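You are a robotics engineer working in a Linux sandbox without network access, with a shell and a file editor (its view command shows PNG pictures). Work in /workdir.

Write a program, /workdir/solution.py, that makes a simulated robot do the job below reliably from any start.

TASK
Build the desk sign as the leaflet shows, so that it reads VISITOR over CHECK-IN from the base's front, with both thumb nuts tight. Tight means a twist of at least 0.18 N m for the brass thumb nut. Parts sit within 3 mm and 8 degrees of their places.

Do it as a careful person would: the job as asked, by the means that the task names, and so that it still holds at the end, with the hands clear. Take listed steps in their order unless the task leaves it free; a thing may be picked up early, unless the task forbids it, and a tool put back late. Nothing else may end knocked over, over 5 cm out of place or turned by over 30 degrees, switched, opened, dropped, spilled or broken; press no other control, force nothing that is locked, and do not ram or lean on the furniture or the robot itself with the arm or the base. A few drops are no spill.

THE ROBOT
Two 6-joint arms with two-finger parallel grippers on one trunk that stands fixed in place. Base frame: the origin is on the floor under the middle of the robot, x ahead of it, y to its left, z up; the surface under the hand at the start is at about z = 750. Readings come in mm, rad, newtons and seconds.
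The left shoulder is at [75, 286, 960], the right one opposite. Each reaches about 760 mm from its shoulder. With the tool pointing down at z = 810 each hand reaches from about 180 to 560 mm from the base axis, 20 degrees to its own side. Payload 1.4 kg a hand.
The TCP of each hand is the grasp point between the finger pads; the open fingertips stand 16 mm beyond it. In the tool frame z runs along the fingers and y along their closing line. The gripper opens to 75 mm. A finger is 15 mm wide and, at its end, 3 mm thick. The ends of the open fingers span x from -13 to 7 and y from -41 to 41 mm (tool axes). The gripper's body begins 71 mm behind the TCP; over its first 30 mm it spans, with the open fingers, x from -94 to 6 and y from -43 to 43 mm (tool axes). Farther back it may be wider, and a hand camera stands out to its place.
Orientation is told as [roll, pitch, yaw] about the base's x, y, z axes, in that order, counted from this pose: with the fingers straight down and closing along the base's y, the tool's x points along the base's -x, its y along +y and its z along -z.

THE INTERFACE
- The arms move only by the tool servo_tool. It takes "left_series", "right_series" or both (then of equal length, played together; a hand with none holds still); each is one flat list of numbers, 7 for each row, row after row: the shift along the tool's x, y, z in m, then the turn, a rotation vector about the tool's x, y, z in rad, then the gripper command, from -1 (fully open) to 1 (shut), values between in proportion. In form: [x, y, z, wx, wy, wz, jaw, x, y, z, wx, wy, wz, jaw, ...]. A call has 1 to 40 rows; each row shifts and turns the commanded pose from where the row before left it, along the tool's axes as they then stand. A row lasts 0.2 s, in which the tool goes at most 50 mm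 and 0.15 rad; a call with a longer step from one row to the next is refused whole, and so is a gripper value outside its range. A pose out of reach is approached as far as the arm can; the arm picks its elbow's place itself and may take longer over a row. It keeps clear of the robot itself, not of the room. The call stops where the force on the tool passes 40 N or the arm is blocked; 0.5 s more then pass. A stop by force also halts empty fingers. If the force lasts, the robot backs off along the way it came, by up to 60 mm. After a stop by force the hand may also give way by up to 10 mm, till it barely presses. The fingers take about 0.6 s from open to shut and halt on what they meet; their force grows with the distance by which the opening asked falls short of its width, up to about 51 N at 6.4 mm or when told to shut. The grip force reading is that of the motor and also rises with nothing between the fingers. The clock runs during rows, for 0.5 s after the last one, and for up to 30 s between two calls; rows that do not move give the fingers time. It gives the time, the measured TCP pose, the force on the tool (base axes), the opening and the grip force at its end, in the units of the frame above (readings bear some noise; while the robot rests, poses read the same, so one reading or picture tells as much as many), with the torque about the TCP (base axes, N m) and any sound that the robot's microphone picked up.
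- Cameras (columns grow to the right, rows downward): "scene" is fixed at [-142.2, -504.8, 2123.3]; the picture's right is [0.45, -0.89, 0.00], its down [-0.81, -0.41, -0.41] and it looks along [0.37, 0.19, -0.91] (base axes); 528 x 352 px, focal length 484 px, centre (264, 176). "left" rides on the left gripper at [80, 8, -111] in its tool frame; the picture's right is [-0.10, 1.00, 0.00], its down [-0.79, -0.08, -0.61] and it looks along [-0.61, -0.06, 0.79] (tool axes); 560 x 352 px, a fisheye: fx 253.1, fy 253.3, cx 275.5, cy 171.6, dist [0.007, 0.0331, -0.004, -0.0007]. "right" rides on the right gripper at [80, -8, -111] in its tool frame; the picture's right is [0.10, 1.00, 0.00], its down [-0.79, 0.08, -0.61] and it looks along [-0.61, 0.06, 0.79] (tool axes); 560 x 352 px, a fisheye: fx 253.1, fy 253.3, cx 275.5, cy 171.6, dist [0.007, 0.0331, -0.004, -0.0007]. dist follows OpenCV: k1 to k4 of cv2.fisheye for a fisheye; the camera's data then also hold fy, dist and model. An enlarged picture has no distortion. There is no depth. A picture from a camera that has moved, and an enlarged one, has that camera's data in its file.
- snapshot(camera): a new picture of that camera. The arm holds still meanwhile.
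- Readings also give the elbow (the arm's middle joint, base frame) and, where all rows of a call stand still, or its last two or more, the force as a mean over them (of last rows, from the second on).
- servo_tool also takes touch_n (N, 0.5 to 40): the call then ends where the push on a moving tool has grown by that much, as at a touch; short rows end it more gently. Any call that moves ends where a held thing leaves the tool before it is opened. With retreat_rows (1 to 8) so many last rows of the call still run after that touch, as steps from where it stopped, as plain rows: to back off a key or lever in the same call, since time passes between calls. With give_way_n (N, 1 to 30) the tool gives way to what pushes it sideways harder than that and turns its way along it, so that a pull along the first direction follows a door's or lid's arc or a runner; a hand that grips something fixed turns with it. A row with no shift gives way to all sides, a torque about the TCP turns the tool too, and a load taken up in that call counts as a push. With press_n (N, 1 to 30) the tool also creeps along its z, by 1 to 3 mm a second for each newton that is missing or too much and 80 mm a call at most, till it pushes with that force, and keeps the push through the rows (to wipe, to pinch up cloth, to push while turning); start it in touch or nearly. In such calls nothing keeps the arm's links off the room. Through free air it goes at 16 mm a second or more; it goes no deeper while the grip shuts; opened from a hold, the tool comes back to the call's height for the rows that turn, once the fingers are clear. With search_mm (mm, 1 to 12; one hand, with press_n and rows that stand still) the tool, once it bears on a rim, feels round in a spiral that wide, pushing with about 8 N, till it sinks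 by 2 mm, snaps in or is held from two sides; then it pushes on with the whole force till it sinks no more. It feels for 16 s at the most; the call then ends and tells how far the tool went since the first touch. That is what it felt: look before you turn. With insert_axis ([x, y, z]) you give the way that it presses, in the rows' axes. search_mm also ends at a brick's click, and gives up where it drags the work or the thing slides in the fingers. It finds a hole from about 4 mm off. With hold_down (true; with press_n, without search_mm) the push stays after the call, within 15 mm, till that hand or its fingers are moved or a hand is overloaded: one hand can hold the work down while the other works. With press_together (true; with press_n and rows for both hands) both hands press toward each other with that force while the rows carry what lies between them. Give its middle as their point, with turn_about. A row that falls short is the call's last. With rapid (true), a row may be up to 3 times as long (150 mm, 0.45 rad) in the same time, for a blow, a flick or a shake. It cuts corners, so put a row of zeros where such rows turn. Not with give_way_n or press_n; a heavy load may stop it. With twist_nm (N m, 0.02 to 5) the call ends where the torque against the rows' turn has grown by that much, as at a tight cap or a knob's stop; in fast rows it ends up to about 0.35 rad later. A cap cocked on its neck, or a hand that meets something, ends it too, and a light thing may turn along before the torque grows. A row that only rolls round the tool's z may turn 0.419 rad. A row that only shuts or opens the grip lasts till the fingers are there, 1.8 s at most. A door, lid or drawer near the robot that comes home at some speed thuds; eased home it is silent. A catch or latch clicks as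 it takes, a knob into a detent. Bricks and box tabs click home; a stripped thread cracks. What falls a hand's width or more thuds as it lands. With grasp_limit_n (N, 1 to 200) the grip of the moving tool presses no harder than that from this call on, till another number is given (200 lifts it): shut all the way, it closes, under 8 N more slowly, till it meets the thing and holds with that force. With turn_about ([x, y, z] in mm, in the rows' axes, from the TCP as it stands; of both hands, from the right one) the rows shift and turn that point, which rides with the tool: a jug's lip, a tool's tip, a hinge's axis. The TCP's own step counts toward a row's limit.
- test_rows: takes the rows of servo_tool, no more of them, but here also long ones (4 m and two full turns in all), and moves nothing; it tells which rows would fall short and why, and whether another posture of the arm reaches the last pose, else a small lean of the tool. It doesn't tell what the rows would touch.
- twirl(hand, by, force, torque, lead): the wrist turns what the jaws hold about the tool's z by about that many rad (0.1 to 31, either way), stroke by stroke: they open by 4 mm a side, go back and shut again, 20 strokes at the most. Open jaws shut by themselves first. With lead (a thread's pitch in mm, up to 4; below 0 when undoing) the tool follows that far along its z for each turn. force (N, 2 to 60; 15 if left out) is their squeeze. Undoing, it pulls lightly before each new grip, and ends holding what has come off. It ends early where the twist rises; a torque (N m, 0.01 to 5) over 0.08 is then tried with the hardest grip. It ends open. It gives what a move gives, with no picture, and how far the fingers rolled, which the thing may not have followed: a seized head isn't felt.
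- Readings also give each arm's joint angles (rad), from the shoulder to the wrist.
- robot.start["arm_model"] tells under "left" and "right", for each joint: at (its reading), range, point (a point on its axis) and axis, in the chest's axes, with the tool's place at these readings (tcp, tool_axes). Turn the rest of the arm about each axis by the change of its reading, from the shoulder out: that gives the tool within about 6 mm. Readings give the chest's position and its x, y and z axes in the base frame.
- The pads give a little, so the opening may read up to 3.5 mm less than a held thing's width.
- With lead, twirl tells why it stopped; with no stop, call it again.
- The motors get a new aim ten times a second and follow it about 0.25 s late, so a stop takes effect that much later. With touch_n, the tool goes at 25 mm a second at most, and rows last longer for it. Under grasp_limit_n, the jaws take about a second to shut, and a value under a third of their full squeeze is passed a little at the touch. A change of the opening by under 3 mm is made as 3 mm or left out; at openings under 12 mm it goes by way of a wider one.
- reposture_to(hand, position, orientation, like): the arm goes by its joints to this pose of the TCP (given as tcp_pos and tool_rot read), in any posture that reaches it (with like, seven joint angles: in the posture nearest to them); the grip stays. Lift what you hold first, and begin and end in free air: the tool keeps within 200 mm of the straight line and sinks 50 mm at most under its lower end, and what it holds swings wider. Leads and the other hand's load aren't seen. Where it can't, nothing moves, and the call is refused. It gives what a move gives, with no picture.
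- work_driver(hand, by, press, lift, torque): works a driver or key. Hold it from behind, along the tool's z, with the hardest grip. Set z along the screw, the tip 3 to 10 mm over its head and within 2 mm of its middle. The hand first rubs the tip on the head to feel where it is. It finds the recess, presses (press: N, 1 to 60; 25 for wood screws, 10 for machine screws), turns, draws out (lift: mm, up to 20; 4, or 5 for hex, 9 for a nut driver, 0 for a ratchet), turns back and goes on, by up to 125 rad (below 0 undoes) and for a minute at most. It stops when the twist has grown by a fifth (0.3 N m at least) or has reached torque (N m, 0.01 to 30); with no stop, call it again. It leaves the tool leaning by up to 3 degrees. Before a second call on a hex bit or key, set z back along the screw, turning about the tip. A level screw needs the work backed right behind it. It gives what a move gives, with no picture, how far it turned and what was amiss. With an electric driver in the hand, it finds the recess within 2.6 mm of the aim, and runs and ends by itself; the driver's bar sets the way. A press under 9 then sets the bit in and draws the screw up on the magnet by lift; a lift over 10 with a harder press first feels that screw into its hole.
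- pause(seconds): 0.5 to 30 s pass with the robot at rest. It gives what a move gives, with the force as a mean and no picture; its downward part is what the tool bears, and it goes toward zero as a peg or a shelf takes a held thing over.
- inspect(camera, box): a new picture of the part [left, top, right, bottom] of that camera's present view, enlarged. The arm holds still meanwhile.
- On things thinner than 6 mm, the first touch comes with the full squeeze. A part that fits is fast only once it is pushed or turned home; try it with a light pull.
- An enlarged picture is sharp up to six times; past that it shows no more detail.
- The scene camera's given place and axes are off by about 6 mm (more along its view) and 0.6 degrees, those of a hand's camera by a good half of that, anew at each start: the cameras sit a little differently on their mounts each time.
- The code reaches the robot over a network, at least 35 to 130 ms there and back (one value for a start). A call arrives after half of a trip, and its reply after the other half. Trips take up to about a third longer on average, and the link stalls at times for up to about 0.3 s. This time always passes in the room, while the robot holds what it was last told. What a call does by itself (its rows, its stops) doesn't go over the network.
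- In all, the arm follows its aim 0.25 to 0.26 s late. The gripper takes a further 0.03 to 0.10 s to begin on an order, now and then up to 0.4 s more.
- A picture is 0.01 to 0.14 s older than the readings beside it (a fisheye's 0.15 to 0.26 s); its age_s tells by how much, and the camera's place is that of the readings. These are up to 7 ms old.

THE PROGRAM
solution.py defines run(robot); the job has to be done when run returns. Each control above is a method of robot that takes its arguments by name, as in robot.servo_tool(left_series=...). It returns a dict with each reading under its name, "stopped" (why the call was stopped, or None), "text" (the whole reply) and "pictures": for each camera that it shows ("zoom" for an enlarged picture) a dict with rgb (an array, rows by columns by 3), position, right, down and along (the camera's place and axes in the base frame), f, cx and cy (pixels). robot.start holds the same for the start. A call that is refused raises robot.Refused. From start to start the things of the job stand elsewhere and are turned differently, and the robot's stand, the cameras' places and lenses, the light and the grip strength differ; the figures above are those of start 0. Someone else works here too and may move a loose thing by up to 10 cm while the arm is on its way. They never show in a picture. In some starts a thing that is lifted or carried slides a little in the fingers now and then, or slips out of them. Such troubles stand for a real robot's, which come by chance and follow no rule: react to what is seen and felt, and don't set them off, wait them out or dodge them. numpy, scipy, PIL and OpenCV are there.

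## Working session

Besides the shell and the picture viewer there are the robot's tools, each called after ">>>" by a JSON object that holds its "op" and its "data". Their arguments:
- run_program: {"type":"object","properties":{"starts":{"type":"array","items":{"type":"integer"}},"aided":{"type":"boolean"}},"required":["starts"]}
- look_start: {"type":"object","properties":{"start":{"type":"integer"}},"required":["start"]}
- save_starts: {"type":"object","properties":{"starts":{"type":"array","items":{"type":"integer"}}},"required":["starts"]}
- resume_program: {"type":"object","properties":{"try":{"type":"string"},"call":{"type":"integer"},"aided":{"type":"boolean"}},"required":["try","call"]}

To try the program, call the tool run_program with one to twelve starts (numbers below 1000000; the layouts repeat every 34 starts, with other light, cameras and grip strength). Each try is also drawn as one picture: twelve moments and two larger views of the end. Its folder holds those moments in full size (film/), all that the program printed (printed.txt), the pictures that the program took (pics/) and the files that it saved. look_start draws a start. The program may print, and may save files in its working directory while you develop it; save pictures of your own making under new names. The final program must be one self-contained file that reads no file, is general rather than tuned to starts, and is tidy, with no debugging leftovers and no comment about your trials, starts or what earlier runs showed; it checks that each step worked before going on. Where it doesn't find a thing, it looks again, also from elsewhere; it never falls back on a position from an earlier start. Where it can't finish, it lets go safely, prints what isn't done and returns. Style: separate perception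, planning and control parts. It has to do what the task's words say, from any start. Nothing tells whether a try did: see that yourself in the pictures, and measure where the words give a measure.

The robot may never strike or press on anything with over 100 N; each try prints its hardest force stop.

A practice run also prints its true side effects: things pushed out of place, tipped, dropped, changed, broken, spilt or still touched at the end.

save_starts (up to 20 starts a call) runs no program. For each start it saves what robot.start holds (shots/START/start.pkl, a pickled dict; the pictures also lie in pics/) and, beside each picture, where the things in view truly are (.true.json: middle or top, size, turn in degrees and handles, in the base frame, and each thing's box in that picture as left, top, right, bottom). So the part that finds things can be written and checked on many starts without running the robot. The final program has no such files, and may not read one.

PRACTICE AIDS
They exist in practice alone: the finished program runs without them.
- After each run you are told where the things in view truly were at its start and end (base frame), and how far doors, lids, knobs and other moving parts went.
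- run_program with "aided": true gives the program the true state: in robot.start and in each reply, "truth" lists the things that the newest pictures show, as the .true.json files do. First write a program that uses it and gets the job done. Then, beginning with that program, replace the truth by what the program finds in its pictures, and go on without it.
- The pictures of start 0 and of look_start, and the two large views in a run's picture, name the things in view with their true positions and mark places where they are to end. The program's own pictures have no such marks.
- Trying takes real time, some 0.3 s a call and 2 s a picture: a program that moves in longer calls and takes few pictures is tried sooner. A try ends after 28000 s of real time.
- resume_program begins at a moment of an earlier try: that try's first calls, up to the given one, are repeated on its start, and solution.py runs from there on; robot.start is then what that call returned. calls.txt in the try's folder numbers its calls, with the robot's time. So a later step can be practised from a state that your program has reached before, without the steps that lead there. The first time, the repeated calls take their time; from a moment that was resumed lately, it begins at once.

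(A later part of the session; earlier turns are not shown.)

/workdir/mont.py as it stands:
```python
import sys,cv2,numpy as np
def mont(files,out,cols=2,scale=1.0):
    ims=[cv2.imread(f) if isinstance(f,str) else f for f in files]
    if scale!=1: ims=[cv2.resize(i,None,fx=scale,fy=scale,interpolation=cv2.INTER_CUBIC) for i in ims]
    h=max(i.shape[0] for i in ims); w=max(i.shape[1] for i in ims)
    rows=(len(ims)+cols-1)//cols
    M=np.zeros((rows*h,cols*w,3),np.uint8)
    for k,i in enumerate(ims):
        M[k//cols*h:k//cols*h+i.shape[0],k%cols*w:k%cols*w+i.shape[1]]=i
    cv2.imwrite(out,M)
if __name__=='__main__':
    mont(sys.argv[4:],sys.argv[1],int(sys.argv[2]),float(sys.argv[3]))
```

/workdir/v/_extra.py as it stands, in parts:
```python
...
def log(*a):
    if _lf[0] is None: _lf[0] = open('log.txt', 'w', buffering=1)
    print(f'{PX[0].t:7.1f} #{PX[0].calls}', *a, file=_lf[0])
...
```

```bash
cd /workdir; cut -c1-200 runs/024_start29/log.txt | sed -n '28,400p' | head -230
```

```text
   72.5 #46 STEP put_tile CHECK-IN 0
  106.7 #48   read Tile@[367 225 774] ('C', False)
  106.7 #49   read Tile@[362 100 779] ('I', False)
  106.7 #50   read Tile@[574  45 774] ('E', False)
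  106.7 #51   read Tile@[436 152 779] ('S', False)
  111.7 #53   read Tile@[207 -19 774] ('T', False)
  111.7 #54   read Tile@[ 439 -552  779] ('I', False)
  111.7 #55   read Tile@[ 482 -480  774] ('K', False)
  111.7 #56   read Tile@[ 364 -500  779] ('H', False)
  117.8 #58   read Tile@[ 176 -510  774] ('C', False)
  117.8 #59   read Tile@[ 199 -323  774] ('I', False)
  117.8 #60   read Tile@[ 234 -183  774] ('N', False)
  123.3 #62   read Tile@[ 422 -396  774] ('O', False)
  129.8 #64   read Tile@[236  68 774] ('V', False)
  142.3 #67   read Tile@[413 213 774] ('R', False)
  146.1 #69   read Tile@[210 227 774] ('-', False)
  146.1 #69  pick right TileC@[ 176 -510  774] [ 175.5 -509.5  774. ] z[ 0. -0.  1.] yaw-153 w12 z[ 0. -0. -1.] tip[0. 0. 0.] c0.0
  153.5 #72   confirm TileC@[ 175 -510  774] fit 0.79 [-0.  -0.  -0.  -0.1 -0.1  0.3]
  164.3 #78   held gap 12.2
  167.6 #80   in hand fit 0.46 (tool axes) [ 0.2 -0.6 -0.1  0.2 -0.5  0.4]
  176.2 #85  set down TileC@[ 196 -500  774] [ 196. -500.  774.] z[0. 0. 1.] yaw-90
  176.2 #85  pick right TileC@[ 196 -500  774] [ 196. -500.  774.] z[0. 0. 1.] yaw-90 w12 z[ 0.    0.64 -0.77] tip[ 0. -4.  5.] c0.5
  179.3 #87   confirm TileC@[ 193 -500  773] fit 0.93 [ 0.   0.   0.2 -3.3  0.5 -0.8]
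  188.4 #91   held gap 12.2
  194.2 #93   in hand fit 0.78 (tool axes) [-0.2 -1.  -1.1 -0.7 -0.   0.7]
  194.2 #93   as_seen fit 0.84 [-0.2  1.5 -1.4 -0.1]
  202.1 #97   seat 1.0 [ 5.2  2.1 -1.8]
  202.1 #98   in hand fit 0.84 (tool axes) [ 0.3  0.8 -0.7 -0.6  0.2  0.4]
  202.1 #98   as_seen fit 0.96 [ 0.1  0.4  0.2 -0.7]
  202.1 #98   touched [ 4.4  3.5 -1.7] side 1
  204.7 #99   seat 1.0 [-21.7  -8.1   2.8]
  209.3 #103   in hand fit 0.86 (tool axes) [ 0.1  0.4  0.1 -0.3 -0.8 -0.6]
  209.3 #103   as_seen fit 0.87 [-0.1 -0.2 -0.8 -0.9]
  215.5 #106   seat 1.0 [ 4.4  3.3 -1.2]
  215.5 #107   in hand fit 0.82 (tool axes) [ 0.1 -1.3 -0.2 -0.3  0.1  0.7]
  215.5 #107   as_seen fit 0.92 [ 0.   0.6 -0.1 -0.7]
  215.5 #107   touched [ 5.9  3.1 -1.5] side 1
  217.9 #108   seat 1.0 [ 1.8 -1.4 -3.9]
  219.7 #109   seat 1.0 [ 1.  -2.3 -3.8]
  224.7 #110   seat 0.3 [ 1.2 -0.3 -7.2]
  227.0 #111   seat 0.0 [ 1.4 -0.6 -7.1]
  231.0 #115   as_seen fit 0.86 [ 0.1 -0.6 -0.9 -1.4]
  231.0 #115   rise TileC@[322 -82 789] 0.2 fit 0.79
  231.0 #115 STEP put_tile CHECK-IN 1
  231.0 #115  pick right TileH@[ 364 -500  779] [ 363.9 -500.2  778.9] z[0. 0. 1.] yaw0 w12 z[ 0. -0. -1.] tip[0. 0. 0.] c0.0
  238.8 #117   confirm TileH@[ 364 -500  779] fit 0.80 [-0.   0.  -0.6  0.5 -0.1  0. ]
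  249.4 #123   held gap 12.2
  253.2 #125   in hand fit 0.59 (tool axes) [ 0.   0.3 -0.4  0.9  0.9  0.8]
  263.7 #131  set down TileH@[ 196 -500  774] [ 196. -500.  774.] z[0. 0. 1.] yaw-60
  263.7 #131  pick right TileH@[ 196 -500  774] [ 196. -500.  774.] z[0. 0. 1.] yaw-60 w12 z[ 0.    0.5  -0.87] tip[ 0. -2.  3.] c0.0
  270.8 #133   confirm TileH@[ 194 -498  774] fit 0.79 [ 0.   0.   1.1 -2.4  2.3 -0.3]
  277.1 #136   held gap 12.2
  282.9 #138   in hand fit 0.48 (tool axes) [ 1.   1.  -0.7 -2.1 -0.2  1.3]
  282.9 #138   as_seen fit 0.84 [-0.   0.7 -0.1 -0.1]
  290.9 #142   seat 1.0 [ 3.4  4.  -2.1]
  290.9 #143   in hand fit 0.87 (tool axes) [-0.6 -0.3 -2.  -0.   0.2 -0.2]
  290.9 #143   as_seen fit 0.97 [ 0.   0.7  0.3 -0.6]
  290.9 #143   touched [ 4.5  3.9 -1.7] side 1
  293.7 #144   seat 1.0 [ 1.3 -1.4 -4.4]
  298.3 #145   seat 0.3 [ 0.7 -0.  -7.4]
  300.6 #146   seat 0.0 [ 0.7  0.4 -6.8]
  305.3 #150   as_seen fit 0.85 [ 0.  -0.5 -0.6 -1.1]
  305.3 #150   rise TileH@[ 323 -116  789] -1.4 fit 0.71
  305.3 #150 STEP put_tile CHECK-IN 2
  305.3 #150  pick left TileE@[574  45 774] [573.8  45.3 774. ] z[-0. -0.  1.] yaw67 w12 z[ 0.   -0.5  -0.87] tip[0. 2. 3.] c0.0
  317.0 #153   confirm TileE@[575  49 774] fit 0.92 [ 0.  -0.   1.4  1.4  3.4 -0.1]
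  328.2 #159   held gap 12.2
  333.4 #161   in hand fit 0.64 (tool axes) [-1.1 -0.6  1.9 -0.6  0.2  0.7]
  343.9 #167  set down TileE@[232 -92 774] [232. -92. 774.] z[0. 0. 1.] yaw0
  343.9 #167  pick right TileE@[232 -92 774] [232. -92. 774.] z[0. 0. 1.] yaw0 w12 z[ 0.    0.5  -0.87] tip[ 0. -2.  3.] c0.0
  356.5 #170   confirm TileE@[234 -91 774] fit 0.79 [ 0.  -0.  -0.4  1.9  0.6 -0.2]
  363.8 #173   held gap 12.2
  367.1 #175   in hand fit 0.58 (tool axes) [-0.1  0.8  0.  -1.6 -0.2  0.7]
  367.1 #175   as_seen fit 0.88 [-0.  -0.1  0.  -0.6]
  373.2 #178   seat 1.0 [ 3.1  3.9 -1.5]
  373.2 #179   in hand fit 0.85 (tool axes) [-0.2 -0.3 -1.5  0.1  0.2 -0.3]
  373.2 #179   as_seen fit 0.95 [-0.1  0.6 -0.1 -0.5]
  373.2 #179   touched [ 4.9  3.8 -1.7] side 1
  376.1 #180   seat 1.0 [ 0.8 -1.1 -3.9]
  380.6 #181   seat 0.3 [ 0.4  0.8 -7.5]
  383.0 #182   seat 0.0 [ 0.7  0.2 -6.9]
  387.0 #186   as_seen fit 0.88 [ 0.1 -0.4 -0.9 -0.4]
  387.0 #186   rise TileE@[ 323 -150  789] 1.6 fit 0.71
  387.0 #186 STEP put_tile CHECK-IN 3
  387.0 #186  pick left TileC@[367 225 774] [367.2 224.6 774. ] z[0. 0. 1.] yaw48 w12 z[ 0.   -0.17 -0.98] tip[0. 0. 0.] c0.0
  397.8 #189   confirm TileC@[367 226 774] fit 0.82 [-0.   0.   0.4  0.2  0.9  0. ]
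  404.6 #193   held gap 12.2
  409.4 #195   in hand fit 0.41 (tool axes) [ 0.3  0.6  0.3  0.2  0.6 -0.5]
  419.3 #201  set down TileC@[232 -92 774] [232. -92. 774.] z[0. 0. 1.] yaw30
  419.3 #201  pick right TileC@[232 -92 774] [232. -92. 774.] z[0. 0. 1.] yaw30 w12 z[ 0.    0.34 -0.94] tip[ 0. -3.  8.] c0.5
  432.5 #204   confirm TileC@[233 -94 774] fit 0.92 [ 0.  -0.  -0.   1.5 -1.7  0.2]
  443.7 #210   held gap 12.2
  446.8 #212   in hand fit 0.50 (tool axes) [ 0.8 -0.6 -0.4 -0.3 -0.3  0.7]
  446.8 #212   as_seen fit 0.78 [-0.1  0.3  0.3 -0.2]
  453.2 #215   seat 1.0 [ 2.7  4.8 -2.3]
  453.2 #216   in hand fit 0.73 (tool axes) [-0.2  0.1 -2.1  0.4  0.3 -0.6]
  453.2 #216   as_seen fit 0.98 [-0.   0.8  0.3 -0.7]
  453.2 #216   touched [ 4.3  5.3 -1.7] side 1
  456.1 #217   seat 1.0 [ 1.2 -1.3 -4.1]
  460.8 #218   seat 0.3 [ 0.9 -0.1 -6.7]
  463.2 #219   seat 0.0 [ 1.6 -0.2 -7. ]
  467.2 #223   as_seen fit 0.85 [-0.  -0.7 -0.8 -0.5]
  467.2 #223   rise TileC@[ 323 -184  789] 1.2 fit 0.70
  467.2 #223 STEP put_tile CHECK-IN 4
  467.2 #223  pick right TileK@[ 482 -480  774] [ 482.  -479.7  774. ] z[ 0. -0.  1.] yaw29 w12 z[ 0. -0. -1.] tip[0. 0. 0.] c0.0
  473.2 #225   confirm TileK@[ 483 -480  774] fit 0.75 [ 0.  -0.   0.3  0.9 -0.  -0.3]
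  480.9 #229   held gap 12.2
  485.7 #231   in hand fit 0.66 (tool axes) [ 0.   0.6 -1.   0.   1.2  0.6]
  494.5 #236  set down TileK@[ 196 -500  774] [ 196. -500.  774.] z[0. 0. 1.] yaw-60
  494.5 #236  pick right TileK@[ 196 -500  774] [ 196. -500.  774.] z[0. 0. 1.] yaw-60 w12 z[ 0.    0.17 -0.98] tip[ 0. -1.  7.] c0.5
  501.4 #238   confirm TileK@[ 197 -499  774] fit 0.84 [ 0.   0.  -1.1  0.9  1.  -0.3]
  509.1 #242   held gap 11.8
  513.7 #244   in hand fit 0.62 (tool axes) [ 1.  -1.3  0.   0.3 -0.5 -0.2]
  513.7 #244   as_seen fit 0.88 [-0.1  0.1  0.1 -0.4]
  519.9 #247   seat 1.0 [ 3.4  4.  -1.3]
  519.9 #248   in hand fit 0.73 (tool axes) [-0.4 -0.2 -2.2 -0.1  0.6  0.3]
  519.9 #248   as_seen fit 0.99 [-0.   0.3  0.4 -0.5]
  519.9 #248   touched [ 5.5  4.  -1.6] side 1
  523.0 #249   seat 1.0 [ 0.7 -2.  -4.7]
  527.6 #250   seat 0.3 [ 0.6 -0.5 -7.5]
  529.9 #251   seat 0.0 [ 0.8  0.3 -7.4]
  533.9 #255   as_seen fit 0.83 [-0.  -0.6  0.2 -0.3]
  533.9 #255   rise TileK@[ 323 -218  789] 5.5 fit 0.69
  533.9 #255 TROUBLE the tile doesn't sit in its slot None < put_tile work run <module> _run_code _run_module_as_main
  533.9 #255 STEP recover
  539.9 #259  search Tile [ 322.91 -217.58  789.  ]
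  556.1 #267  now ['Rail@[ 417 -200  764]', 'Rail@[ 479 -200  764]', 'Tile-@[210 227 774]', 'TileT@[207 -19 774]', 'TileR@[413 213 774]', 'TileI@[ 199 -323  774]', 'TileI@[362 100 779]', 'TileV@[236  
  556.1 #267 STEP put_tile CHECK-IN 4
  564.6 #269   read Tile@[ 323 -217  789] ('K', False)
  564.6 #269 TROUBLE a tile can't be made out Tile@[ 334 -100  769] < study handle advance fetch put_tile work
  564.6 #269 STEP recover
  573.4 #273  search Tile [ 333.52 -100.45  769.5 ]
  573.4 #273  now ['Rail@[ 417 -200  764]', 'Rail@[ 479 -200  764]', 'Tile-@[210 227 774]', 'TileT@[207 -19 774]', 'TileR@[413 213 774]', 'TileI@[ 199 -323  774]', 'TileI@[362 100 779]', 'TileV@[236  
  573.4 #273 STEP put_tile CHECK-IN 4
  573.4 #273  pick right TileK@[ 323 -217  789] [ 323.3 -216.7  788.6] z[ 0. -0.  1.] yaw-1 w12 z[ 0.    0.17 -0.98] tip[ 0. -1.  7.] c0.5
  581.2 #275   confirm TileK@[ 323 -218  789] fit 0.77 [ 0.   0.  -1.5  0.2 -1.2  0. ]
  590.0 #280   held gap 11.8
  593.2 #282   in hand fit 0.60 (tool axes) [ 1.2 -1.8 -0.4 -0.9 -0.6 -0.3]
  593.2 #282   as_seen fit 0.89 [-0.1  0.   0.  -0.4]
  599.0 #285   seat 1.0 [ 2.7  3.6 -1.3]
  599.0 #286   in hand fit 0.74 (tool axes) [-0.3  0.3 -1.9 -0.1  0.5 -0. ]
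  599.0 #286   as_seen fit 0.98 [ 0.1  0.2  0.9 -0.4]
  599.0 #286   touched [ 4.8  4.2 -1.7] side 1
  602.0 #287   seat 1.0 [ 0.2 -1.8 -5. ]
  606.8 #288   seat 0.3 [ 0.  -0.4 -7.4]
  609.1 #289   seat 0.0 [ 0.5  0.2 -6.6]
  613.2 #293   as_seen fit 0.84 [-0.  -0.7 -0.2 -0.3]
  613.2 #293   rise TileK@[ 323 -218  789] 7.2 fit 0.67
  613.2 #293 TROUBLE the tile doesn't sit in its slot None < put_tile work run <module> _run_code _run_module_as_main
  613.2 #293 STEP recover
  619.5 #297  search Tile [ 322.91 -217.58  789.  ]
  635.9 #305  now ['Rail@[ 417 -200  764]', 'Rail@[ 479 -200  764]', 'Tile-@[210 227 774]', 'TileT@[207 -19 774]', 'TileR@[413 213 774]', 'TileI@[ 199 -323  774]', 'TileI@[362 100 779]', 'TileV@[236  
  635.9 #305 STEP put_tile CHECK-IN 4
  650.9 #311   study Tile@[ 324 -218  795] [ 325.3 -208.1  796.5] z[0.05 1.   0.  ] yaw-1 -> [ 323.6 -218.3  795.1] z[0. 0. 1.] yaw-3 fit 0.31
  656.2 #313   read Tile@[ 324 -218  795] (None, False)
  658.7 #315   read Tile@[ 324 -218  795] ('K', False)
  658.7 #315  pick right TileK@[ 324 -218  795] [ 323.6 -218.3  795.1] z[0. 0. 1.] yaw-3 w12 z[ 0.    0.17 -0.98] tip[ 0. -1.  7.] c0.5
  663.5 #317   confirm TileK@[ 324 -220  795] fit 0.81 [-0.  -0.   1.1  0.2 -1.7 -0. ]
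  669.2 #320   held gap 11.0
  672.5 #322   in hand fit 0.60 (tool axes) [ 0.8 -3.4 -0.5 -0.9 -0.4  4.3]
  672.5 #322   as_seen fit 0.91 [-0.1 -0.3  0.4 -0.4]
  678.5 #325   seat 1.0 [2.3 3.7 1.4]
  678.5 #326   in hand fit 0.74 (tool axes) [-0.5  0.1 -2.4 -0.2  0.7  0.4]
  678.5 #326   as_seen fit 0.99 [ 0.1  0.5  0.8 -0.7]
  678.5 #326   touched [ 6.1  2.1 -1.5] side 1
  681.5 #327   seat 1.0 [ 0.7 -2.9 -4. ]
  686.1 #328   seat 0.3 [ 0.7 -1.3 -7.1]
  688.4 #329   seat 0.0 [ 1.2 -0.8 -7.3]
  692.5 #333   as_seen fit 0.85 [-0.  -0.5 -0.4 -0. ]
  692.5 #333   rise TileK@[ 323 -218  789] 7.6 fit 0.63
  692.5 #333 TROUBLE the tile doesn't sit in its slot None < put_tile work run <module> _run_code _run_module_as_main
  692.5 #333 STEP recover
  698.4 #337  search Tile [ 322.91 -217.58  789.  ]
  708.1 #343  now ['Rail@[ 417 -200  764]', 'Rail@[ 479 -200  764]', 'Tile-@[210 227 774]', 'TileT@[207 -19 774]', 'TileR@[413 213 774]', 'TileI@[ 199 -323  774]', 'TileI@[362 100 779]', 'TileV@[236  
  708.1 #343 STEP put_tile CHECK-IN 4
  714.3 #345   read Tile@[ 323 -217  791] (None, False)
  716.7 #347   read Tile@[ 323 -217  791] ('K', False)
  716.7 #347  pick right TileK@[ 323 -217  791] [ 323.  -217.   791.2] z[0. 0. 1.] yaw2 w12 z[ 0.    0.17 -0.98] tip[ 0. -1.  7.] c0.5
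  721.2 #349   confirm TileK@[ 323 -219  791] fit 0.73 [-0.   0.  -3.1  0.4 -1.7  0.1]
  727.2 #352   held gap 11.8
  730.4 #354   in hand fit 0.62 (tool axes) [ 0.7 -2.1 -0.4 -0.8 -0.6  1.9]
  730.4 #354   as_seen fit 0.89 [-0.1 -0.1  0.2 -0.5]
  736.4 #357   seat 1.0 [ 3.   3.5 -0.1]
  736.4 #358   in hand fit 0.76 (tool axes) [-0.3 -0.1 -1.9 -0.1  0.5  0.2]
  736.4 #358   as_seen fit 0.99 [ 0.   0.4  0.4 -0.6]
  736.4 #358   touched [ 5.3  3.1 -1.5] side 1
  739.2 #359   seat 1.0 [-1.3 -1.5 -1.1]
  744.0 #360   seat 0.3 [ 0.  -1.  -7.6]
  746.3 #361   seat 0.0 [ 0.6 -0.5 -7.2]
  750.6 #365   as_seen fit 0.84 [-0.1  0.   0.  -0.2]
  750.6 #365   rise TileK@[ 323 -218  789] 6.1 fit 0.77
  750.6 #365 TROUBLE the tile doesn't sit in its slot None < put_tile work run <module> _run_code _run_module_as_main
  750.6 #365 STEP recover
  756.6 #369  search Tile [ 322.91 -217.58  789.  ]
  772.9 #377  now ['Rail@[ 417 -200  764]', 'Rail@[ 479 -200  764]', 'Tile-@[210 227 774]', 'TileT@[207 -19 774]', 'TileR@[413 213 774]', 'TileI@[ 199 -323  774]', 'TileI@[362 100 779]', 'TileV@[236  
  772.9 #377 STEP put_tile CHECK-IN 4
  781.0 #379   read Tile@[ 323 -216  787] ('K', False)
  781.0 #379  pick right TileK@[ 323 -216  787] [ 323.  -216.5  787.4] z[0. 0. 1.] yaw-2 w12 z[ 0.    0.17 -0.98] tip[ 0. -1.  7.] c0.5
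  784.4 #381   confirm TileK@[ 324 -216  788] fit 0.75 [-0.  -0.  -0.1  0.7  0.5  0.1]
  795.1 #387   held gap 12.2
  798.3 #389   in hand fit 0.59 (tool axes) [ 1.4 -0.8 -0.4 -1.  -0.6 -1.7]
  798.3 #389   as_seen fit 0.91 [ 0.1 -0.5  0.9 -0.2]
  804.4 #392   seat 1.0 [ 3.9  3.8 -1.7]
  804.4 #393   in hand fit 0.72 (tool axes) [-0.4  0.2 -2.  -0.1  0.6  0.1]
  804.4 #393   as_seen fit 0.99 [ 0.   0.6  0.5 -0.8]
  804.4 #393   touched [ 6.5  3.2 -1.3] side 1
  807.5 #394   seat 1.0 [ 0.2 -2.3 -4.7]
  811.9 #395   seat 0.3 [ 0.5 -0.9 -7.2]
  814.2 #396   seat 0.0 [ 0.6 -0.3 -6.6]
  818.5 #400   as_seen fit 0.86 [-0.1 -0.1 -0.3 -0.4]
  818.5 #400   rise TileK@[ 323 -218  789] 3.8 fit 0.61
  818.5 #400 TROUBLE the tile doesn't sit in its slot None < put_tile work run <module> _run_code _run_module_as_main
```

```bash
cd /workdir && cat > lg.sh <<'E'
#!/bin/bash
# lg.sh RUN START [pattern]
f=$(ls -d /workdir/runs/$1_start$2)/log.txt
grep -E "${3:-TROUBLE|STEP|REPLY|search|study|Error|survey}" $f | cut -c1-${4:-170}
E
chmod +x lg.sh; cat > dm.py <<'E'
import sys,glob,cv2,numpy as np
from mont import mont
d=sys.argv[1]; ims=[]
for pat in sys.argv[3:]:
    for f in sorted(glob.glob(f'runs/{d}/d{pat}*.jpg')):
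        im=cv2.imread(f); w=1400//int(sys.argv[2]); ims.append(cv2.resize(im,(w,int(w*im.shape[0]/im.shape[1])),interpolation=cv2.INTER_AREA))
h=max(i.shape[0] for i in ims); ims=[np.pad(i,((0,h-i.shape[0]),(0,0),(0,0))) for i in ims]
mont(ims,'v/a.png',int(sys.argv[2]))
E
ls runs/024_start29/ | tr '\n' ' '; python dm.py 024_start29 3 0080 0138 0195 0212 0255 0293; ./lg.sh 024 30; ./lg.sh 024 33
```

```text
calls.txt d0080_hand.jpg d0087_confirm.jpg d0125_hand.jpg d0138_hand.jpg d0153_confirm.jpg d0161_hand.jpg d0175_hand.jpg d0186_rise.jpg d0195_hand.jpg d0212_hand.jpg d0231_hand.jpg d0244_hand.jpg d0255_rise.jpg d0282_hand.jpg d0293_rise.jpg d0322_hand.jpg d0333_rise.jpg d0349_confirm.jpg d0354_hand.jpg d0365_rise.jpg d0389_hand.jpg d0400_rise.jpg film film.png job0046.pkl job0115.pkl job0150.pkl job0186.pkl job0223.pkl job0255.pkl job0267.pkl job0269.pkl job0273.pkl job0293.pkl job0305.pkl job0333.pkl job0343.pkl job0365.pkl job0377.pkl log.txt pics printed.txt solution.py survey0.pkl     0.0 #0  survey
   73.3 #46 STEP put_tile CHECK-IN 0
  176.2 #86 STEP put_tile CHECK-IN 1
  253.6 #121 STEP put_tile CHECK-IN 2
  332.3 #158 TROUBLE the tile doesn't sit in its slot None < put_tile work run <module> _run_code _run_module_as_main
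  332.3 #158 STEP recover
  338.7 #162  search Tile [ 418.76 -152.64  789.  ]
  355.5 #170 STEP put_tile CHECK-IN 2
  400.2 #193 STEP put_tile CHECK-IN 3
  440.9 #214 STEP put_tile CHECK-IN 4
  478.3 #235 TROUBLE the tile doesn't sit in its slot None < put_tile work run <module> _run_code _run_module_as_main
  478.3 #235 STEP recover
  484.6 #239  search Tile [ 418.46 -220.64  789.  ]
  500.8 #247 STEP put_tile CHECK-IN 4
  543.7 #270 STEP put_tile CHECK-IN 5
  626.4 #309 STEP put_tile CHECK-IN 6
  663.6 #329 STEP put_tile CHECK-IN 7
  739.4 #367   REPLY t: 739.4 | left_tcp_pos: [194.8, 514.8, 978.0] | left_tool_rot: [-0.014, 0.016, 0.972] | left_wrist_force: [0.4, 0.5, -0.8] | left_mean force: [0.68,
  739.4 #367 TROUBLE the right arm stopped: stopped in row 12 (right hand): the force on the tool passed its limit at 40 N (the readings are from after the stop); the com
  739.4 #367 STEP recover
  761.0 #378 STEP put_tile CHECK-IN 7
  796.9 #397 TROUBLE a tile is not seen in the hand None < find_in_hand _fih measure measure run put_tile work
  796.9 #397 STEP recover
  817.6 #408 STEP put_tile CHECK-IN 7
  851.6 #427 TROUBLE the tile doesn't sit in its slot None < put_tile work run <module> _run_code _run_module_as_main
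  851.6 #427 STEP recover
  858.0 #431  search Tile [ 418.01 -322.64  789.  ]
  868.0 #437 STEP put_tile CHECK-IN 7
  885.0 #447 TROUBLE a tile can't be made out Tile@[ 378 -135  843] < study tile_with put_tile work run <module>
    0.0 #0  survey
   72.8 #46 STEP put_tile CHECK-IN 0
  250.3 #124 STEP put_tile CHECK-IN 1
  324.6 #161 TROUBLE the tile doesn't sit in its slot None < put_tile work run <module> _run_code _run_module_as_main
  324.6 #161 STEP recover
  330.8 #165  search Tile [ 363.64 -164.9   789.  ]
  348.8 #173 STEP put_tile CHECK-IN 1
  437.7 #214 STEP put_tile CHECK-IN 2
  521.3 #251 STEP put_tile CHECK-IN 3
  568.5 #271   study Tile@[ 244 -437  776] [ 237.5 -454.4  773.3] z[ 0.52 -0.01  0.86] yaw-116 -> [ 244.1 -437.3  775.7] z[-0.04 -0.01  1.  ] yaw-116 fit 1.00
  568.5 #271 TROUBLE there is no way to take a tile Tile@[ 244 -437  776] < advance tile_with put_tile work run <module> _run_code
  568.5 #271 STEP recover
  584.2 #275  search Tile [ 244.1  -437.25  775.75]
  584.2 #275 STEP put_tile CHECK-IN 3
  631.0 #294   study Tile@[394  88 777] [395.9  87.2 795.4] z[-0. -0.  1.] yaw4 -> [394.1  88.2 777.2] z[-0.07  0.01  1.  ] yaw4 fit 0.30
  663.2 #309 TROUBLE the tile doesn't go into its slot None < run put_tile work run <module> _run_code _run_module_as_main
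  663.2 #309 STEP recover
  682.5 #319 STEP put_tile CHECK-IN 3
  718.5 #340 STEP put_tile CHECK-IN 4
  797.1 #377 TROUBLE the tile doesn't sit in its slot None < put_tile work run <module> _run_code _run_module_as_main
  797.1 #377 STEP recover
  803.2 #381  search Tile [ 363.45 -266.9   789.  ]
  822.9 #391 STEP put_tile CHECK-IN 4
  860.8 #404   study Nut@[328 -21 771] [328.1 -21.3 770.8] z[ 0. -0.  1.] yaw4 -> [328.1 -21.2 770.6] z[ 0. -0.  1.] yaw4 fit 0.40
  942.7 #445 TROUBLE the tile doesn't sit in its slot None < put_tile work run <module> _run_code _run_module_as_main
  942.7 #445 STEP recover
  948.9 #449  search Tile [ 363.45 -266.9   789.  ]
  972.2 #459 STEP put_tile CHECK-IN 4
 1010.5 #471   study Tile@[ 364 -265  787] [ 362.8 -256.7  797.9] z[-0.07 -1.    0.01] yaw-0 -> [ 363.6 -265.4  786.5] z[-0.  0.  1.] yaw-0 fit 0.39
 1030.4 #477   study Tile@[ 359 -197  788] [ 377.  -166.9  787.9] z[ 0.44  0.86 -0.25] yaw0 -> [ 359.2 -196.8  787.8] z[-0.11  0.85  0.52] yaw1 fit 0.97
 1073.0 #494 TROUBLE a tile can't be made out Tile@[ 359 -197  788] < study handle advance fetch put_tile work
```

View /workdir/v/a.png

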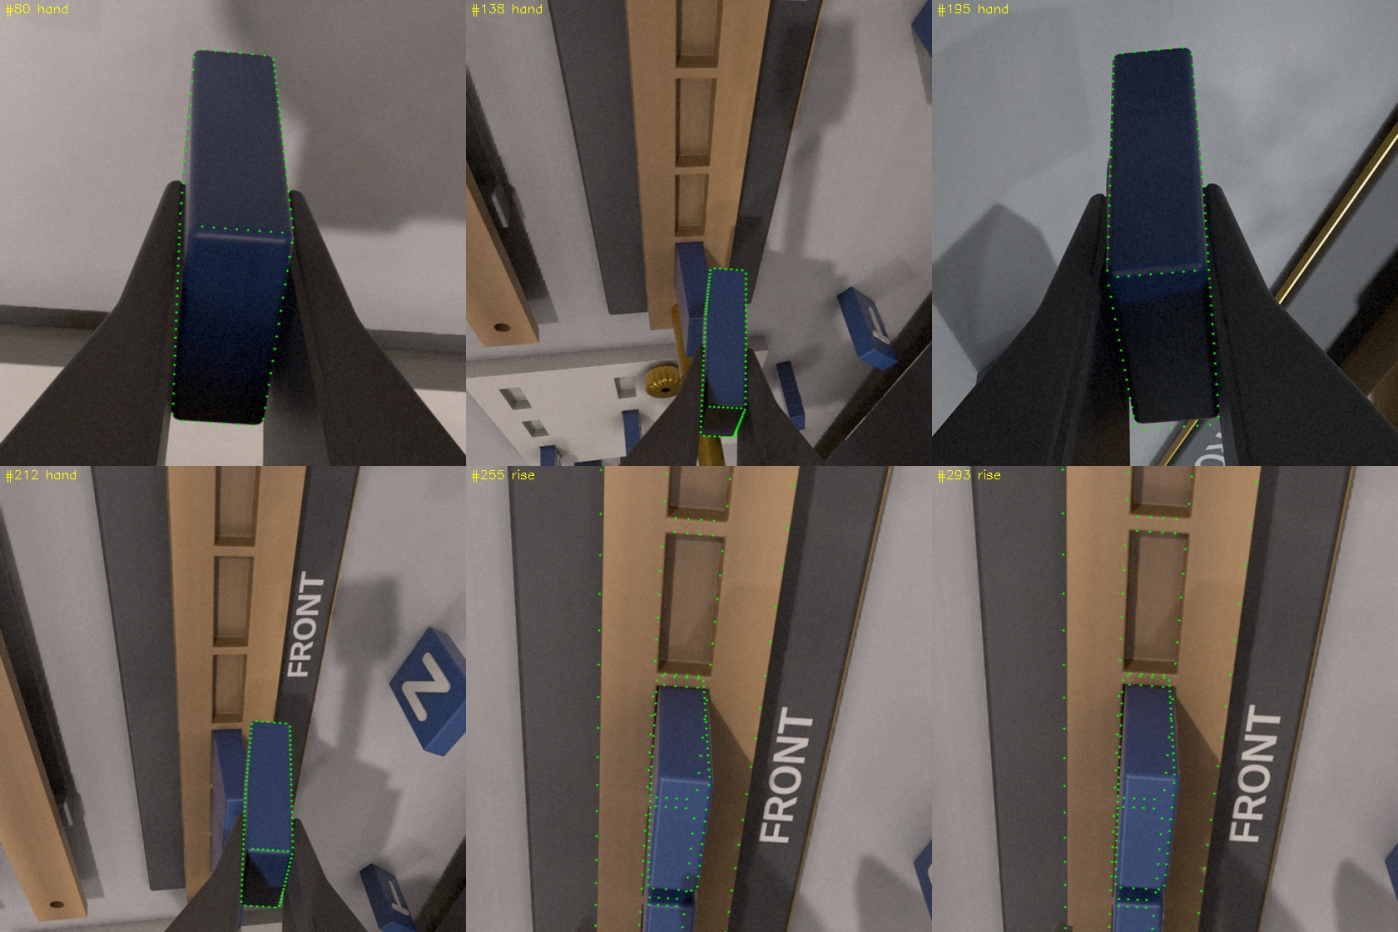

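```bash
cd /workdir && awk '$1>660 && $1<800' runs/024_start30/log.txt | cut -c1-190; sed -n '355,368p' runs/024_start30/calls.txt | cut -c1-250; echo; awk '$1>72 && ($1<252 || ($1>520 && $1<720))' runs/024_start33/log.txt | cut -c1-190
```

```text
  663.6 #329   as_seen fit 0.68 [ 0.2 -1.8  0.6  0.4]
  663.6 #329   rise TileI@[ 418 -289  789] 0.3 fit 0.70
  663.6 #329 STEP put_tile CHECK-IN 7
  663.6 #329  pick right TileN@[ 421 -651  774] [ 421. -651.  774.] z[-0.  0.  1.] yaw179 w12 z[ 0.    0.17 -0.98] tip[ 0. -0.  0.] c0.0
  671.3 #331   confirm TileN@[ 422 -651  774] fit 0.96 [-0.  -0.  -0.9  0.9 -0.3 -0.3]
  682.6 #337   held gap 12.2
  685.1 #339   in hand fit 0.73 (tool axes) [ 0.4 -0.9  0.4 -0.4 -0.5  0.3]
  694.9 #345  set down TileN@[ 424 -632  774] [ 424. -632.  774.] z[0. 0. 1.] yaw150
  694.9 #345  pick right TileN@[ 424 -632  774] [ 424. -632.  774.] z[0. 0. 1.] yaw150 w12 z[ 0. -0. -1.] tip[ 0.  0. 14.] c2.0
  696.9 #347   confirm TileN@[ 427 -632  774] fit 0.92 [-0.  -0.   0.3  2.7 -0.4 -0. ]
  706.3 #352   held gap 11.0
  714.4 #354   in hand fit 0.29 (tool axes) [ -0.1 -10.1   0.2  -5.1   0.4  -0.6]
  714.4 #354   as_seen fit 0.71 [ 0.2 -1.2  1.1  0.1]
  720.5 #357   seat 1.0 [4.9 3.  0.1]
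  720.5 #358   in hand fit 0.45 (tool axes) [ 0.2  0.7 -0.3  3.2 -0.6 -4.7]
  720.5 #358   as_seen fit 0.65 [ 0.1 -1.1  1.1 -0.3]
  720.5 #358   touched [4.6 5.3 5.7] side -1
  723.1 #359   seat 1.0 [1.7 3.5 3.9]
  724.8 #360   seat 1.0 [-0.5  3.4  3.6]
  728.4 #361   seat 0.3 [-0.5 -3.1  1.4]
  733.5 #365   in hand fit 0.40 (tool axes) [-0.7  1.  -0.  -1.1  0.4  0.2]
  733.5 #365   as_seen fit 0.62 [ 0.2 -1.4  1.4 -0.2]
  739.4 #367   REPLY t: 739.4 | left_tcp_pos: [194.8, 514.8, 978.0] | left_tool_rot: [-0.014, 0.016, 0.972] | left_wrist_force: [0.4, 0.5, -0.8] | left_mean force: [0.68, 0.68, -0.89] | left
  739.4 #367 TROUBLE the right arm stopped: stopped in row 12 (right hand): the force on the tool passed its limit at 40 N (the readings are from after the stop); the commanded pose is now t
  739.4 #367 STEP recover
  750.4 #372   in hand fit 0.60 (tool axes) [ 0.8  4.3  0.  -0.5 -0.   5.6]
  761.0 #378  set down TileN@[ 292 -272  774] [ 292. -272.  774.] z[0. 0. 1.] yaw-120
  761.0 #378 STEP put_tile CHECK-IN 7
  761.0 #378  pick right TileN@[ 292 -272  774] [ 292. -272.  774.] z[0. 0. 1.] yaw-120 w12 z[ 0. -0. -1.] tip[ 0.  0. 14.] c2.0
  763.3 #380   confirm TileN@[ 291 -272  774] fit 0.92 [-0.   0.  -0.5 -1.1  0.2  0.2]
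  772.3 #385   held gap 11.0
  778.0 #387   in hand fit 0.46 (tool axes) [-1.3 -1.9  0.2  0.6  0.2 -5.4]
  778.0 #387   as_seen fit 0.66 [ 0.1 -1.2  0.7 -0. ]
  784.6 #390   seat 1.0 [2.8 4.4 3.4]
  784.6 #391   in hand fit 0.40 (tool axes) [ 0.6  0.   0.1  0.  -0.2  1.1]
  784.6 #391   as_seen fit 0.70 [ 0.1 -1.4  0.2  0.2]
  784.6 #391   touched [ 3.9  3.1 -1.8] side -1
  787.6 #392   seat 1.0 [-1.8 -0.3 -3. ]
  791.8 #393   seat 0.3 [-0.2 -0.8 -2.1]
  796.9 #397 TROUBLE a tile is not seen in the hand None < find_in_hand _fih measure measure run put_tile work
  796.9 #397 STEP recover
355 717.2 s servo_tool
356 719.0 s servo_tool
357 720.5 s servo_tool
358 720.6 s inspect
359 723.1 s servo_tool
360 724.8 s servo_tool
361 728.4 s servo_tool
362 729.2 s servo_tool
363 731.1 s servo_tool
364 733.5 s servo_tool
365 733.6 s inspect
366 736.5 s servo_tool
367 739.4 s servo_tool
368 740.1 s servo_tool

   72.8 #46 scene Base [ 363.5 -249.9  750. ] z[ 0. -0.  1.] yaw-0
   72.8 #46 STEP put_tile CHECK-IN 0
  108.4 #48   read Tile@[399  35 779] ('I', False)
  108.4 #49   read Tile@[ 196 -431  774] ('C', False)
  108.4 #50   read Tile@[537  86 774] ('E', False)
  108.4 #51   read Tile@[396  87 795] (None, True)
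  108.4 #52   read Tile@[403 -17 779] ('T', False)
  108.4 #53   read Tile@[471  92 779] ('S', False)
  113.9 #55   read Tile@[ 244 -438  774] ('I', False)
  113.9 #56   read Tile@[ 551 -618  774] ('K', False)
  113.9 #57   read Tile@[ 478 -602  779] ('I', False)
  113.9 #58   read Tile@[ 403 -550  779] (None, False)
  113.9 #59   read Tile@[ 591 -581  774] ('O', False)
  120.9 #61   read Tile@[219  27 774] ('V', False)
  120.9 #62   read Tile@[396  87 795] (None, False)
  124.1 #64   read Tile@[396  87 795] (None, True)
  126.7 #66   read Tile@[396  87 795] (None, False)
  133.9 #68   read Tile@[ 403 -550  779] (None, False)
  136.2 #70   read Tile@[ 403 -550  779] ('H', False)
  141.9 #72   read Tile@[ 185 -616  774] ('N', False)
  153.0 #75   read Tile@[373 176 774] ('-', False)
  153.0 #75  pick right TileC@[ 196 -431  774] [ 196.1 -431.4  774. ] z[0. 0. 1.] yaw-53 w30 z[ 0.  0. -1.] tip[-0.  0.  7.] c1.0
  161.7 #77   confirm TileC@[ 196 -430  774] fit 0.89 [ 0.  -0.  -0.2  0.4  1.4 -0. ]
  172.3 #83   held gap 29.1
  175.9 #85   in hand fit 0.75 (tool axes) [-0.4 -0.6  0.2  0.3  0.2 -0.6]
  185.8 #91  set down TileC@[ 220 -524  774] [ 220. -524.  774.] z[0. 0. 1.] yaw-90
  185.8 #91  pick right TileC@[ 220 -524  774] [ 220. -524.  774.] z[0. 0. 1.] yaw-90 w12 z[ 0.    0.64 -0.77] tip[ 0. -4.  5.] c0.5
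  190.3 #93   confirm TileC@[ 219 -523  773] fit 0.94 [ 0.  -0.   0.5 -1.   0.8 -0.5]
  202.9 #99   held gap 12.1
  208.7 #101   in hand fit 0.86 (tool axes) [ 0.3  0.3 -0.9 -2.   0.   0.1]
  208.7 #101   as_seen fit 0.93 [ 0.1 -0.5  0.1  0.2]
  216.3 #105   seat 1.0 [ 8.   2.9 -1. ]
  216.3 #106   in hand fit 0.84 (tool axes) [ 0.2 -1.3 -0.3 -0.6  0.1  1. ]
  216.3 #106   as_seen fit 0.96 [ 0.1 -0.6 -0.1 -0.1]
  216.3 #106   touched [ 7.2  2.5 -1.2] side 1
  218.8 #107   seat 1.0 [-1.  -1.6 -0.4]
  223.5 #108   seat 0.3 [-0.3 -1.  -0.3]
  228.6 #112   in hand fit 0.80 (tool axes) [-0.4  1.4  0.4 -0.6  0.6 -0.1]
  228.6 #112   as_seen fit 0.90 [-0.1 -2.1 -1.  -0.2]
  234.6 #115   seat 1.0 [ 2.9  3.8 -1.2]
  234.6 #116   in hand fit 0.82 (tool axes) [ 0.3 -1.2 -0.7 -0.5  0.3  0.8]
  234.6 #116   as_seen fit 0.91 [-0.2 -0.5 -1.9 -0.2]
  234.6 #116   touched [ 4.9  1.2 -1.6] side 1
  237.1 #117   seat 1.0 [ 1.7 -3.3 -3.7]
  238.9 #118   seat 1.0 [ 0.6 -3.4 -3.1]
  243.9 #119   seat 0.3 [ 1.7 -2.1 -6.9]
  246.1 #120   seat 0.0 [ 2.1 -2.2 -7.2]
  250.3 #124   as_seen fit 0.96 [-0.1 -1.1 -1.8 -0.2]
  250.3 #124   rise TileC@[ 364 -131  789] 0.5 fit 0.95
  250.3 #124 STEP put_tile CHECK-IN 1
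  250.3 #124  pick right TileH@[ 403 -550  779] [ 402.9 -549.7  778.8] z[ 0. -0.  1.] yaw0 w12 z[ 0. -0. -1.] tip[0. 0. 0.] c0.0
  521.3 #251   as_seen fit 0.91 [-0.1 -1.3 -1.1 -0.1]
  521.3 #251   rise TileE@[ 364 -199  789] -1.0 fit 0.74
  521.3 #251 STEP put_tile CHECK-IN 3
  527.1 #253   read Tile@[396  87 795] (None, False)
  529.8 #255   read Tile@[396  87 795] (None, True)
  532.5 #257   read Tile@[396  87 795] (None, False)
  537.2 #259   read Tile@[396  87 795] (None, True)
  547.5 #262   read Tile@[395 202 758] ('', False)
  552.7 #264   read Tile@[395 202 758] ('', False)
  568.5 #271   study Tile@[ 244 -437  776] [ 237.5 -454.4  773.3] z[ 0.52 -0.01  0.86] yaw-116 -> [ 244.1 -437.3  775.7] z[-0.04 -0.01  1.  ] yaw-116 fit 1.00
  568.5 #271 TROUBLE there is no way to take a tile Tile@[ 244 -437  776] < advance tile_with put_tile work run <module> _run_code
  568.5 #271 STEP recover
  584.2 #275  search Tile [ 244.1  -437.25  775.75]
  584.2 #275  now ['Rail@[ 457 -247  764]', 'Rail@[ 519 -250  764]', 'TileV@[219  27 774]', 'Tile@[557 141 774]', 'TileI@[ 244 -438  774]', 'TileI@[399  35 779]', 'TileK@[ 551 -618  774]', '
  584.2 #275 STEP put_tile CHECK-IN 3
  593.2 #277   read Tile@[396  87 795] (None, False)
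  595.7 #279   read Tile@[396  87 795] (None, True)
  598.4 #281   read Tile@[396  87 795] (None, True)
  603.1 #283   read Tile@[396  87 795] (None, True)
  613.4 #286   read Tile@[395 202 758] ('', False)
  618.4 #288   read Tile@[395 202 758] ('', False)
  631.0 #294   study Tile@[394  88 777] [395.9  87.2 795.4] z[-0. -0.  1.] yaw4 -> [394.1  88.2 777.2] z[-0.07  0.01  1.  ] yaw4 fit 0.30
  634.8 #296   read Tile@[394  88 777] (None, False)
  637.2 #298   read Tile@[394  88 777] ('C', False)
  637.2 #298  pick right TileC@[394  88 777] [394.1  88.2 777.2] z[-0.07  0.01  1.  ] yaw4 w12 z[ 0.    0.34 -0.94] tip[ 0. -3.  8.] c0.5
  647.5 #301   confirm TileC@[396  87 778] fit 0.73 [ 0.   0.   1.5  2.3 -1.   0.8]
  658.4 #307   held gap 11.9
  663.2 #309   in hand fit 0.48 (tool axes) [  0.9  21.   -0.9   0.6  -0.6 -14.3]
  663.2 #309   as_seen fit 0.83 [-0.1 -1.4 -0.3  0.1]
  663.2 #309 TROUBLE the tile doesn't go into its slot None < run put_tile work run <module> _run_code _run_module_as_main
  663.2 #309 STEP recover
  670.6 #314   in hand fit 0.55 (tool axes) [  0.1 -21.    0.   -2.   -0.1   9.5]
  682.5 #319  set down TileC@[ 256 -200  774] [ 256. -200.  774.] z[0. 0. 1.] yaw0
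  682.5 #319 STEP put_tile CHECK-IN 3
  682.5 #319  pick right TileC@[ 256 -200  774] [ 256. -200.  774.] z[0. 0. 1.] yaw0 w12 z[ 0.    0.34 -0.94] tip[ 0. -3.  8.] c0.5
  684.8 #321   confirm TileC@[ 257 -198  774] fit 0.97 [ 0.   0.  -1.8  1.5  2.4  0. ]
  696.4 #327   held gap 12.1
  699.3 #329   in hand fit 0.52 (tool axes) [ 0.5 -0.7 -1.4 -1.5 -0.  -0.4]
  699.3 #329   as_seen fit 0.78 [-0.1 -1.4 -0.   0.4]
  706.0 #332   seat 1.0 [ 3.5  2.9 -1.9]
  706.0 #333   in hand fit 0.76 (tool axes) [ 0.4 -0.5 -0.7  0.   0.2 -0. ]
  706.0 #333   as_seen fit 0.85 [ 0.  -1.6  0.5  0.3]
  706.0 #333   touched [ 3.3  3.3 -1.9] side -1
  708.4 #334   seat 1.0 [-2.  -1.1 -3. ]
  712.0 #335   seat 0.3 [-1.4 -0.2 -7.2]
  714.4 #336   seat 0.0 [ 0.2 -0.1 -7. ]
  718.5 #340   as_seen fit 0.88 [-0.1 -1.3 -0.4  0.3]
  718.5 #340   rise TileC@[ 364 -233  789] 1.4 fit 0.75
  718.5 #340 STEP put_tile CHECK-IN 4
  718.5 #340  pick right TileK@[ 551 -618  774] [ 551.2 -618.2  774. ] z[-0. -0.  1.] yaw6 w12 z[ 0.   -0.5  -0.87] tip[0. 2. 3.] c0.0
```

```bash
cd /workdir && python - <<'E'
import cv2,glob,numpy as np
from mont import mont
fs=[f'runs/024_start30/d0{k}_hand.jpg' for k in (354,358,365,372,387,391,397)]+[f'runs/024_start33/d0{k}_hand.jpg' for k in (309,314)]
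mont([cv2.resize(cv2.imread(f),(460,460),interpolation=cv2.INTER_AREA) for f in fs],'v/a.png',3)
E
sed -n 2,30p runs/024_start33/log.txt | cut -c1-100; grep -n "in hand" runs/024_start3[03]/log.txt | awk '{print $6}' | tr '\n' ' '
```

```text
   72.8 #46 scene Base [ 363.5 -249.9  750. ] z[ 0. -0.  1.] yaw-0
   Tray [396.  34. 750.] z[0. 0. 1.] yaw3
   Tray [ 400. -552.  750.] z[0. 0. 1.] yaw0
   Leaflet [ 565.1 -262.4  750. ] z[-0.  0.  1.] yaw-1
   Stand [ 8.9 -0.5 -0. ] z[-0.  0.  1.] yaw0
   Cradle [ 487.9 -248.5  750. ] z[0. 0. 1.] yaw-3
   Cradle [ 487.9 -248.6  750. ] z[0. 0. 1.] yaw-3
   Rail [ 456.9 -246.8  763.8] z[0. 0. 1.] yaw-3
   Rail [ 518.8 -250.2  763.9] z[0. 0. 1.] yaw-3
   Tile [218.8  26.8 774. ] z[ 0. -0.  1.] yaw-79
   Tile [556.8 140.6 774. ] z[-0.  0.  1.] yaw179
   Tile [ 244.  -438.4  774. ] z[0. 0. 1.] yaw65
   Tile [399.2  35.2 778.9] z[-0. -0.  1.] yaw4
   Tile [ 551.2 -618.2  774. ] z[-0. -0.  1.] yaw6
   Tile [ 196.1 -431.4  774. ] z[0. 0. 1.] yaw-53
   Tile [ 478.  -601.5  779. ] z[-0.  0.  1.] yaw-1
   Tile [372.5 176.2 774. ] z[-0.  0.  1.] yaw176
   Tile [537.   86.3 774. ] z[ 0. -0.  1.] yaw81
   Tile [395.9  87.2 795.4] z[-0. -0.  1.] yaw4
   Tile [ 185.3 -615.7  774. ] z[0. 0. 1.] yaw175
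   Tile [ 402.9 -549.7  778.8] z[ 0. -0.  1.] yaw0
   Tile [402.7 -16.6 778.7] z[-0. -0.  1.] yaw4
   Tile [ 591.3 -580.7  774. ] z[-0. -0.  1.] yaw44
   Tile [470.8  92.2 778.8] z[0. 0. 1.] yaw4
   Nut [328.1 -21.3 770.8] z[ 0. -0.  1.] yaw4
   Nut [ 399.1 -470.8  770.8] z[-0. -0.  1.] yaw13
   72.8 #46 STEP put_tile CHECK-IN 0
  108.4 #48   read Tile@[399  35 779] ('I', False)
  108.4 #49   read Tile@[ 196 -431  774] ('C', False)
fit fit fit fit fit fit fit fit fit fit fit fit fit fit fit fit fit fit fit fit fit fit fit fit fit fit fit fit fit fit fit fit fit fit fit fit fit fit fit fit fit fit fit fit fit fit fit fit fit fit fit fit fit fit fit fit 
```

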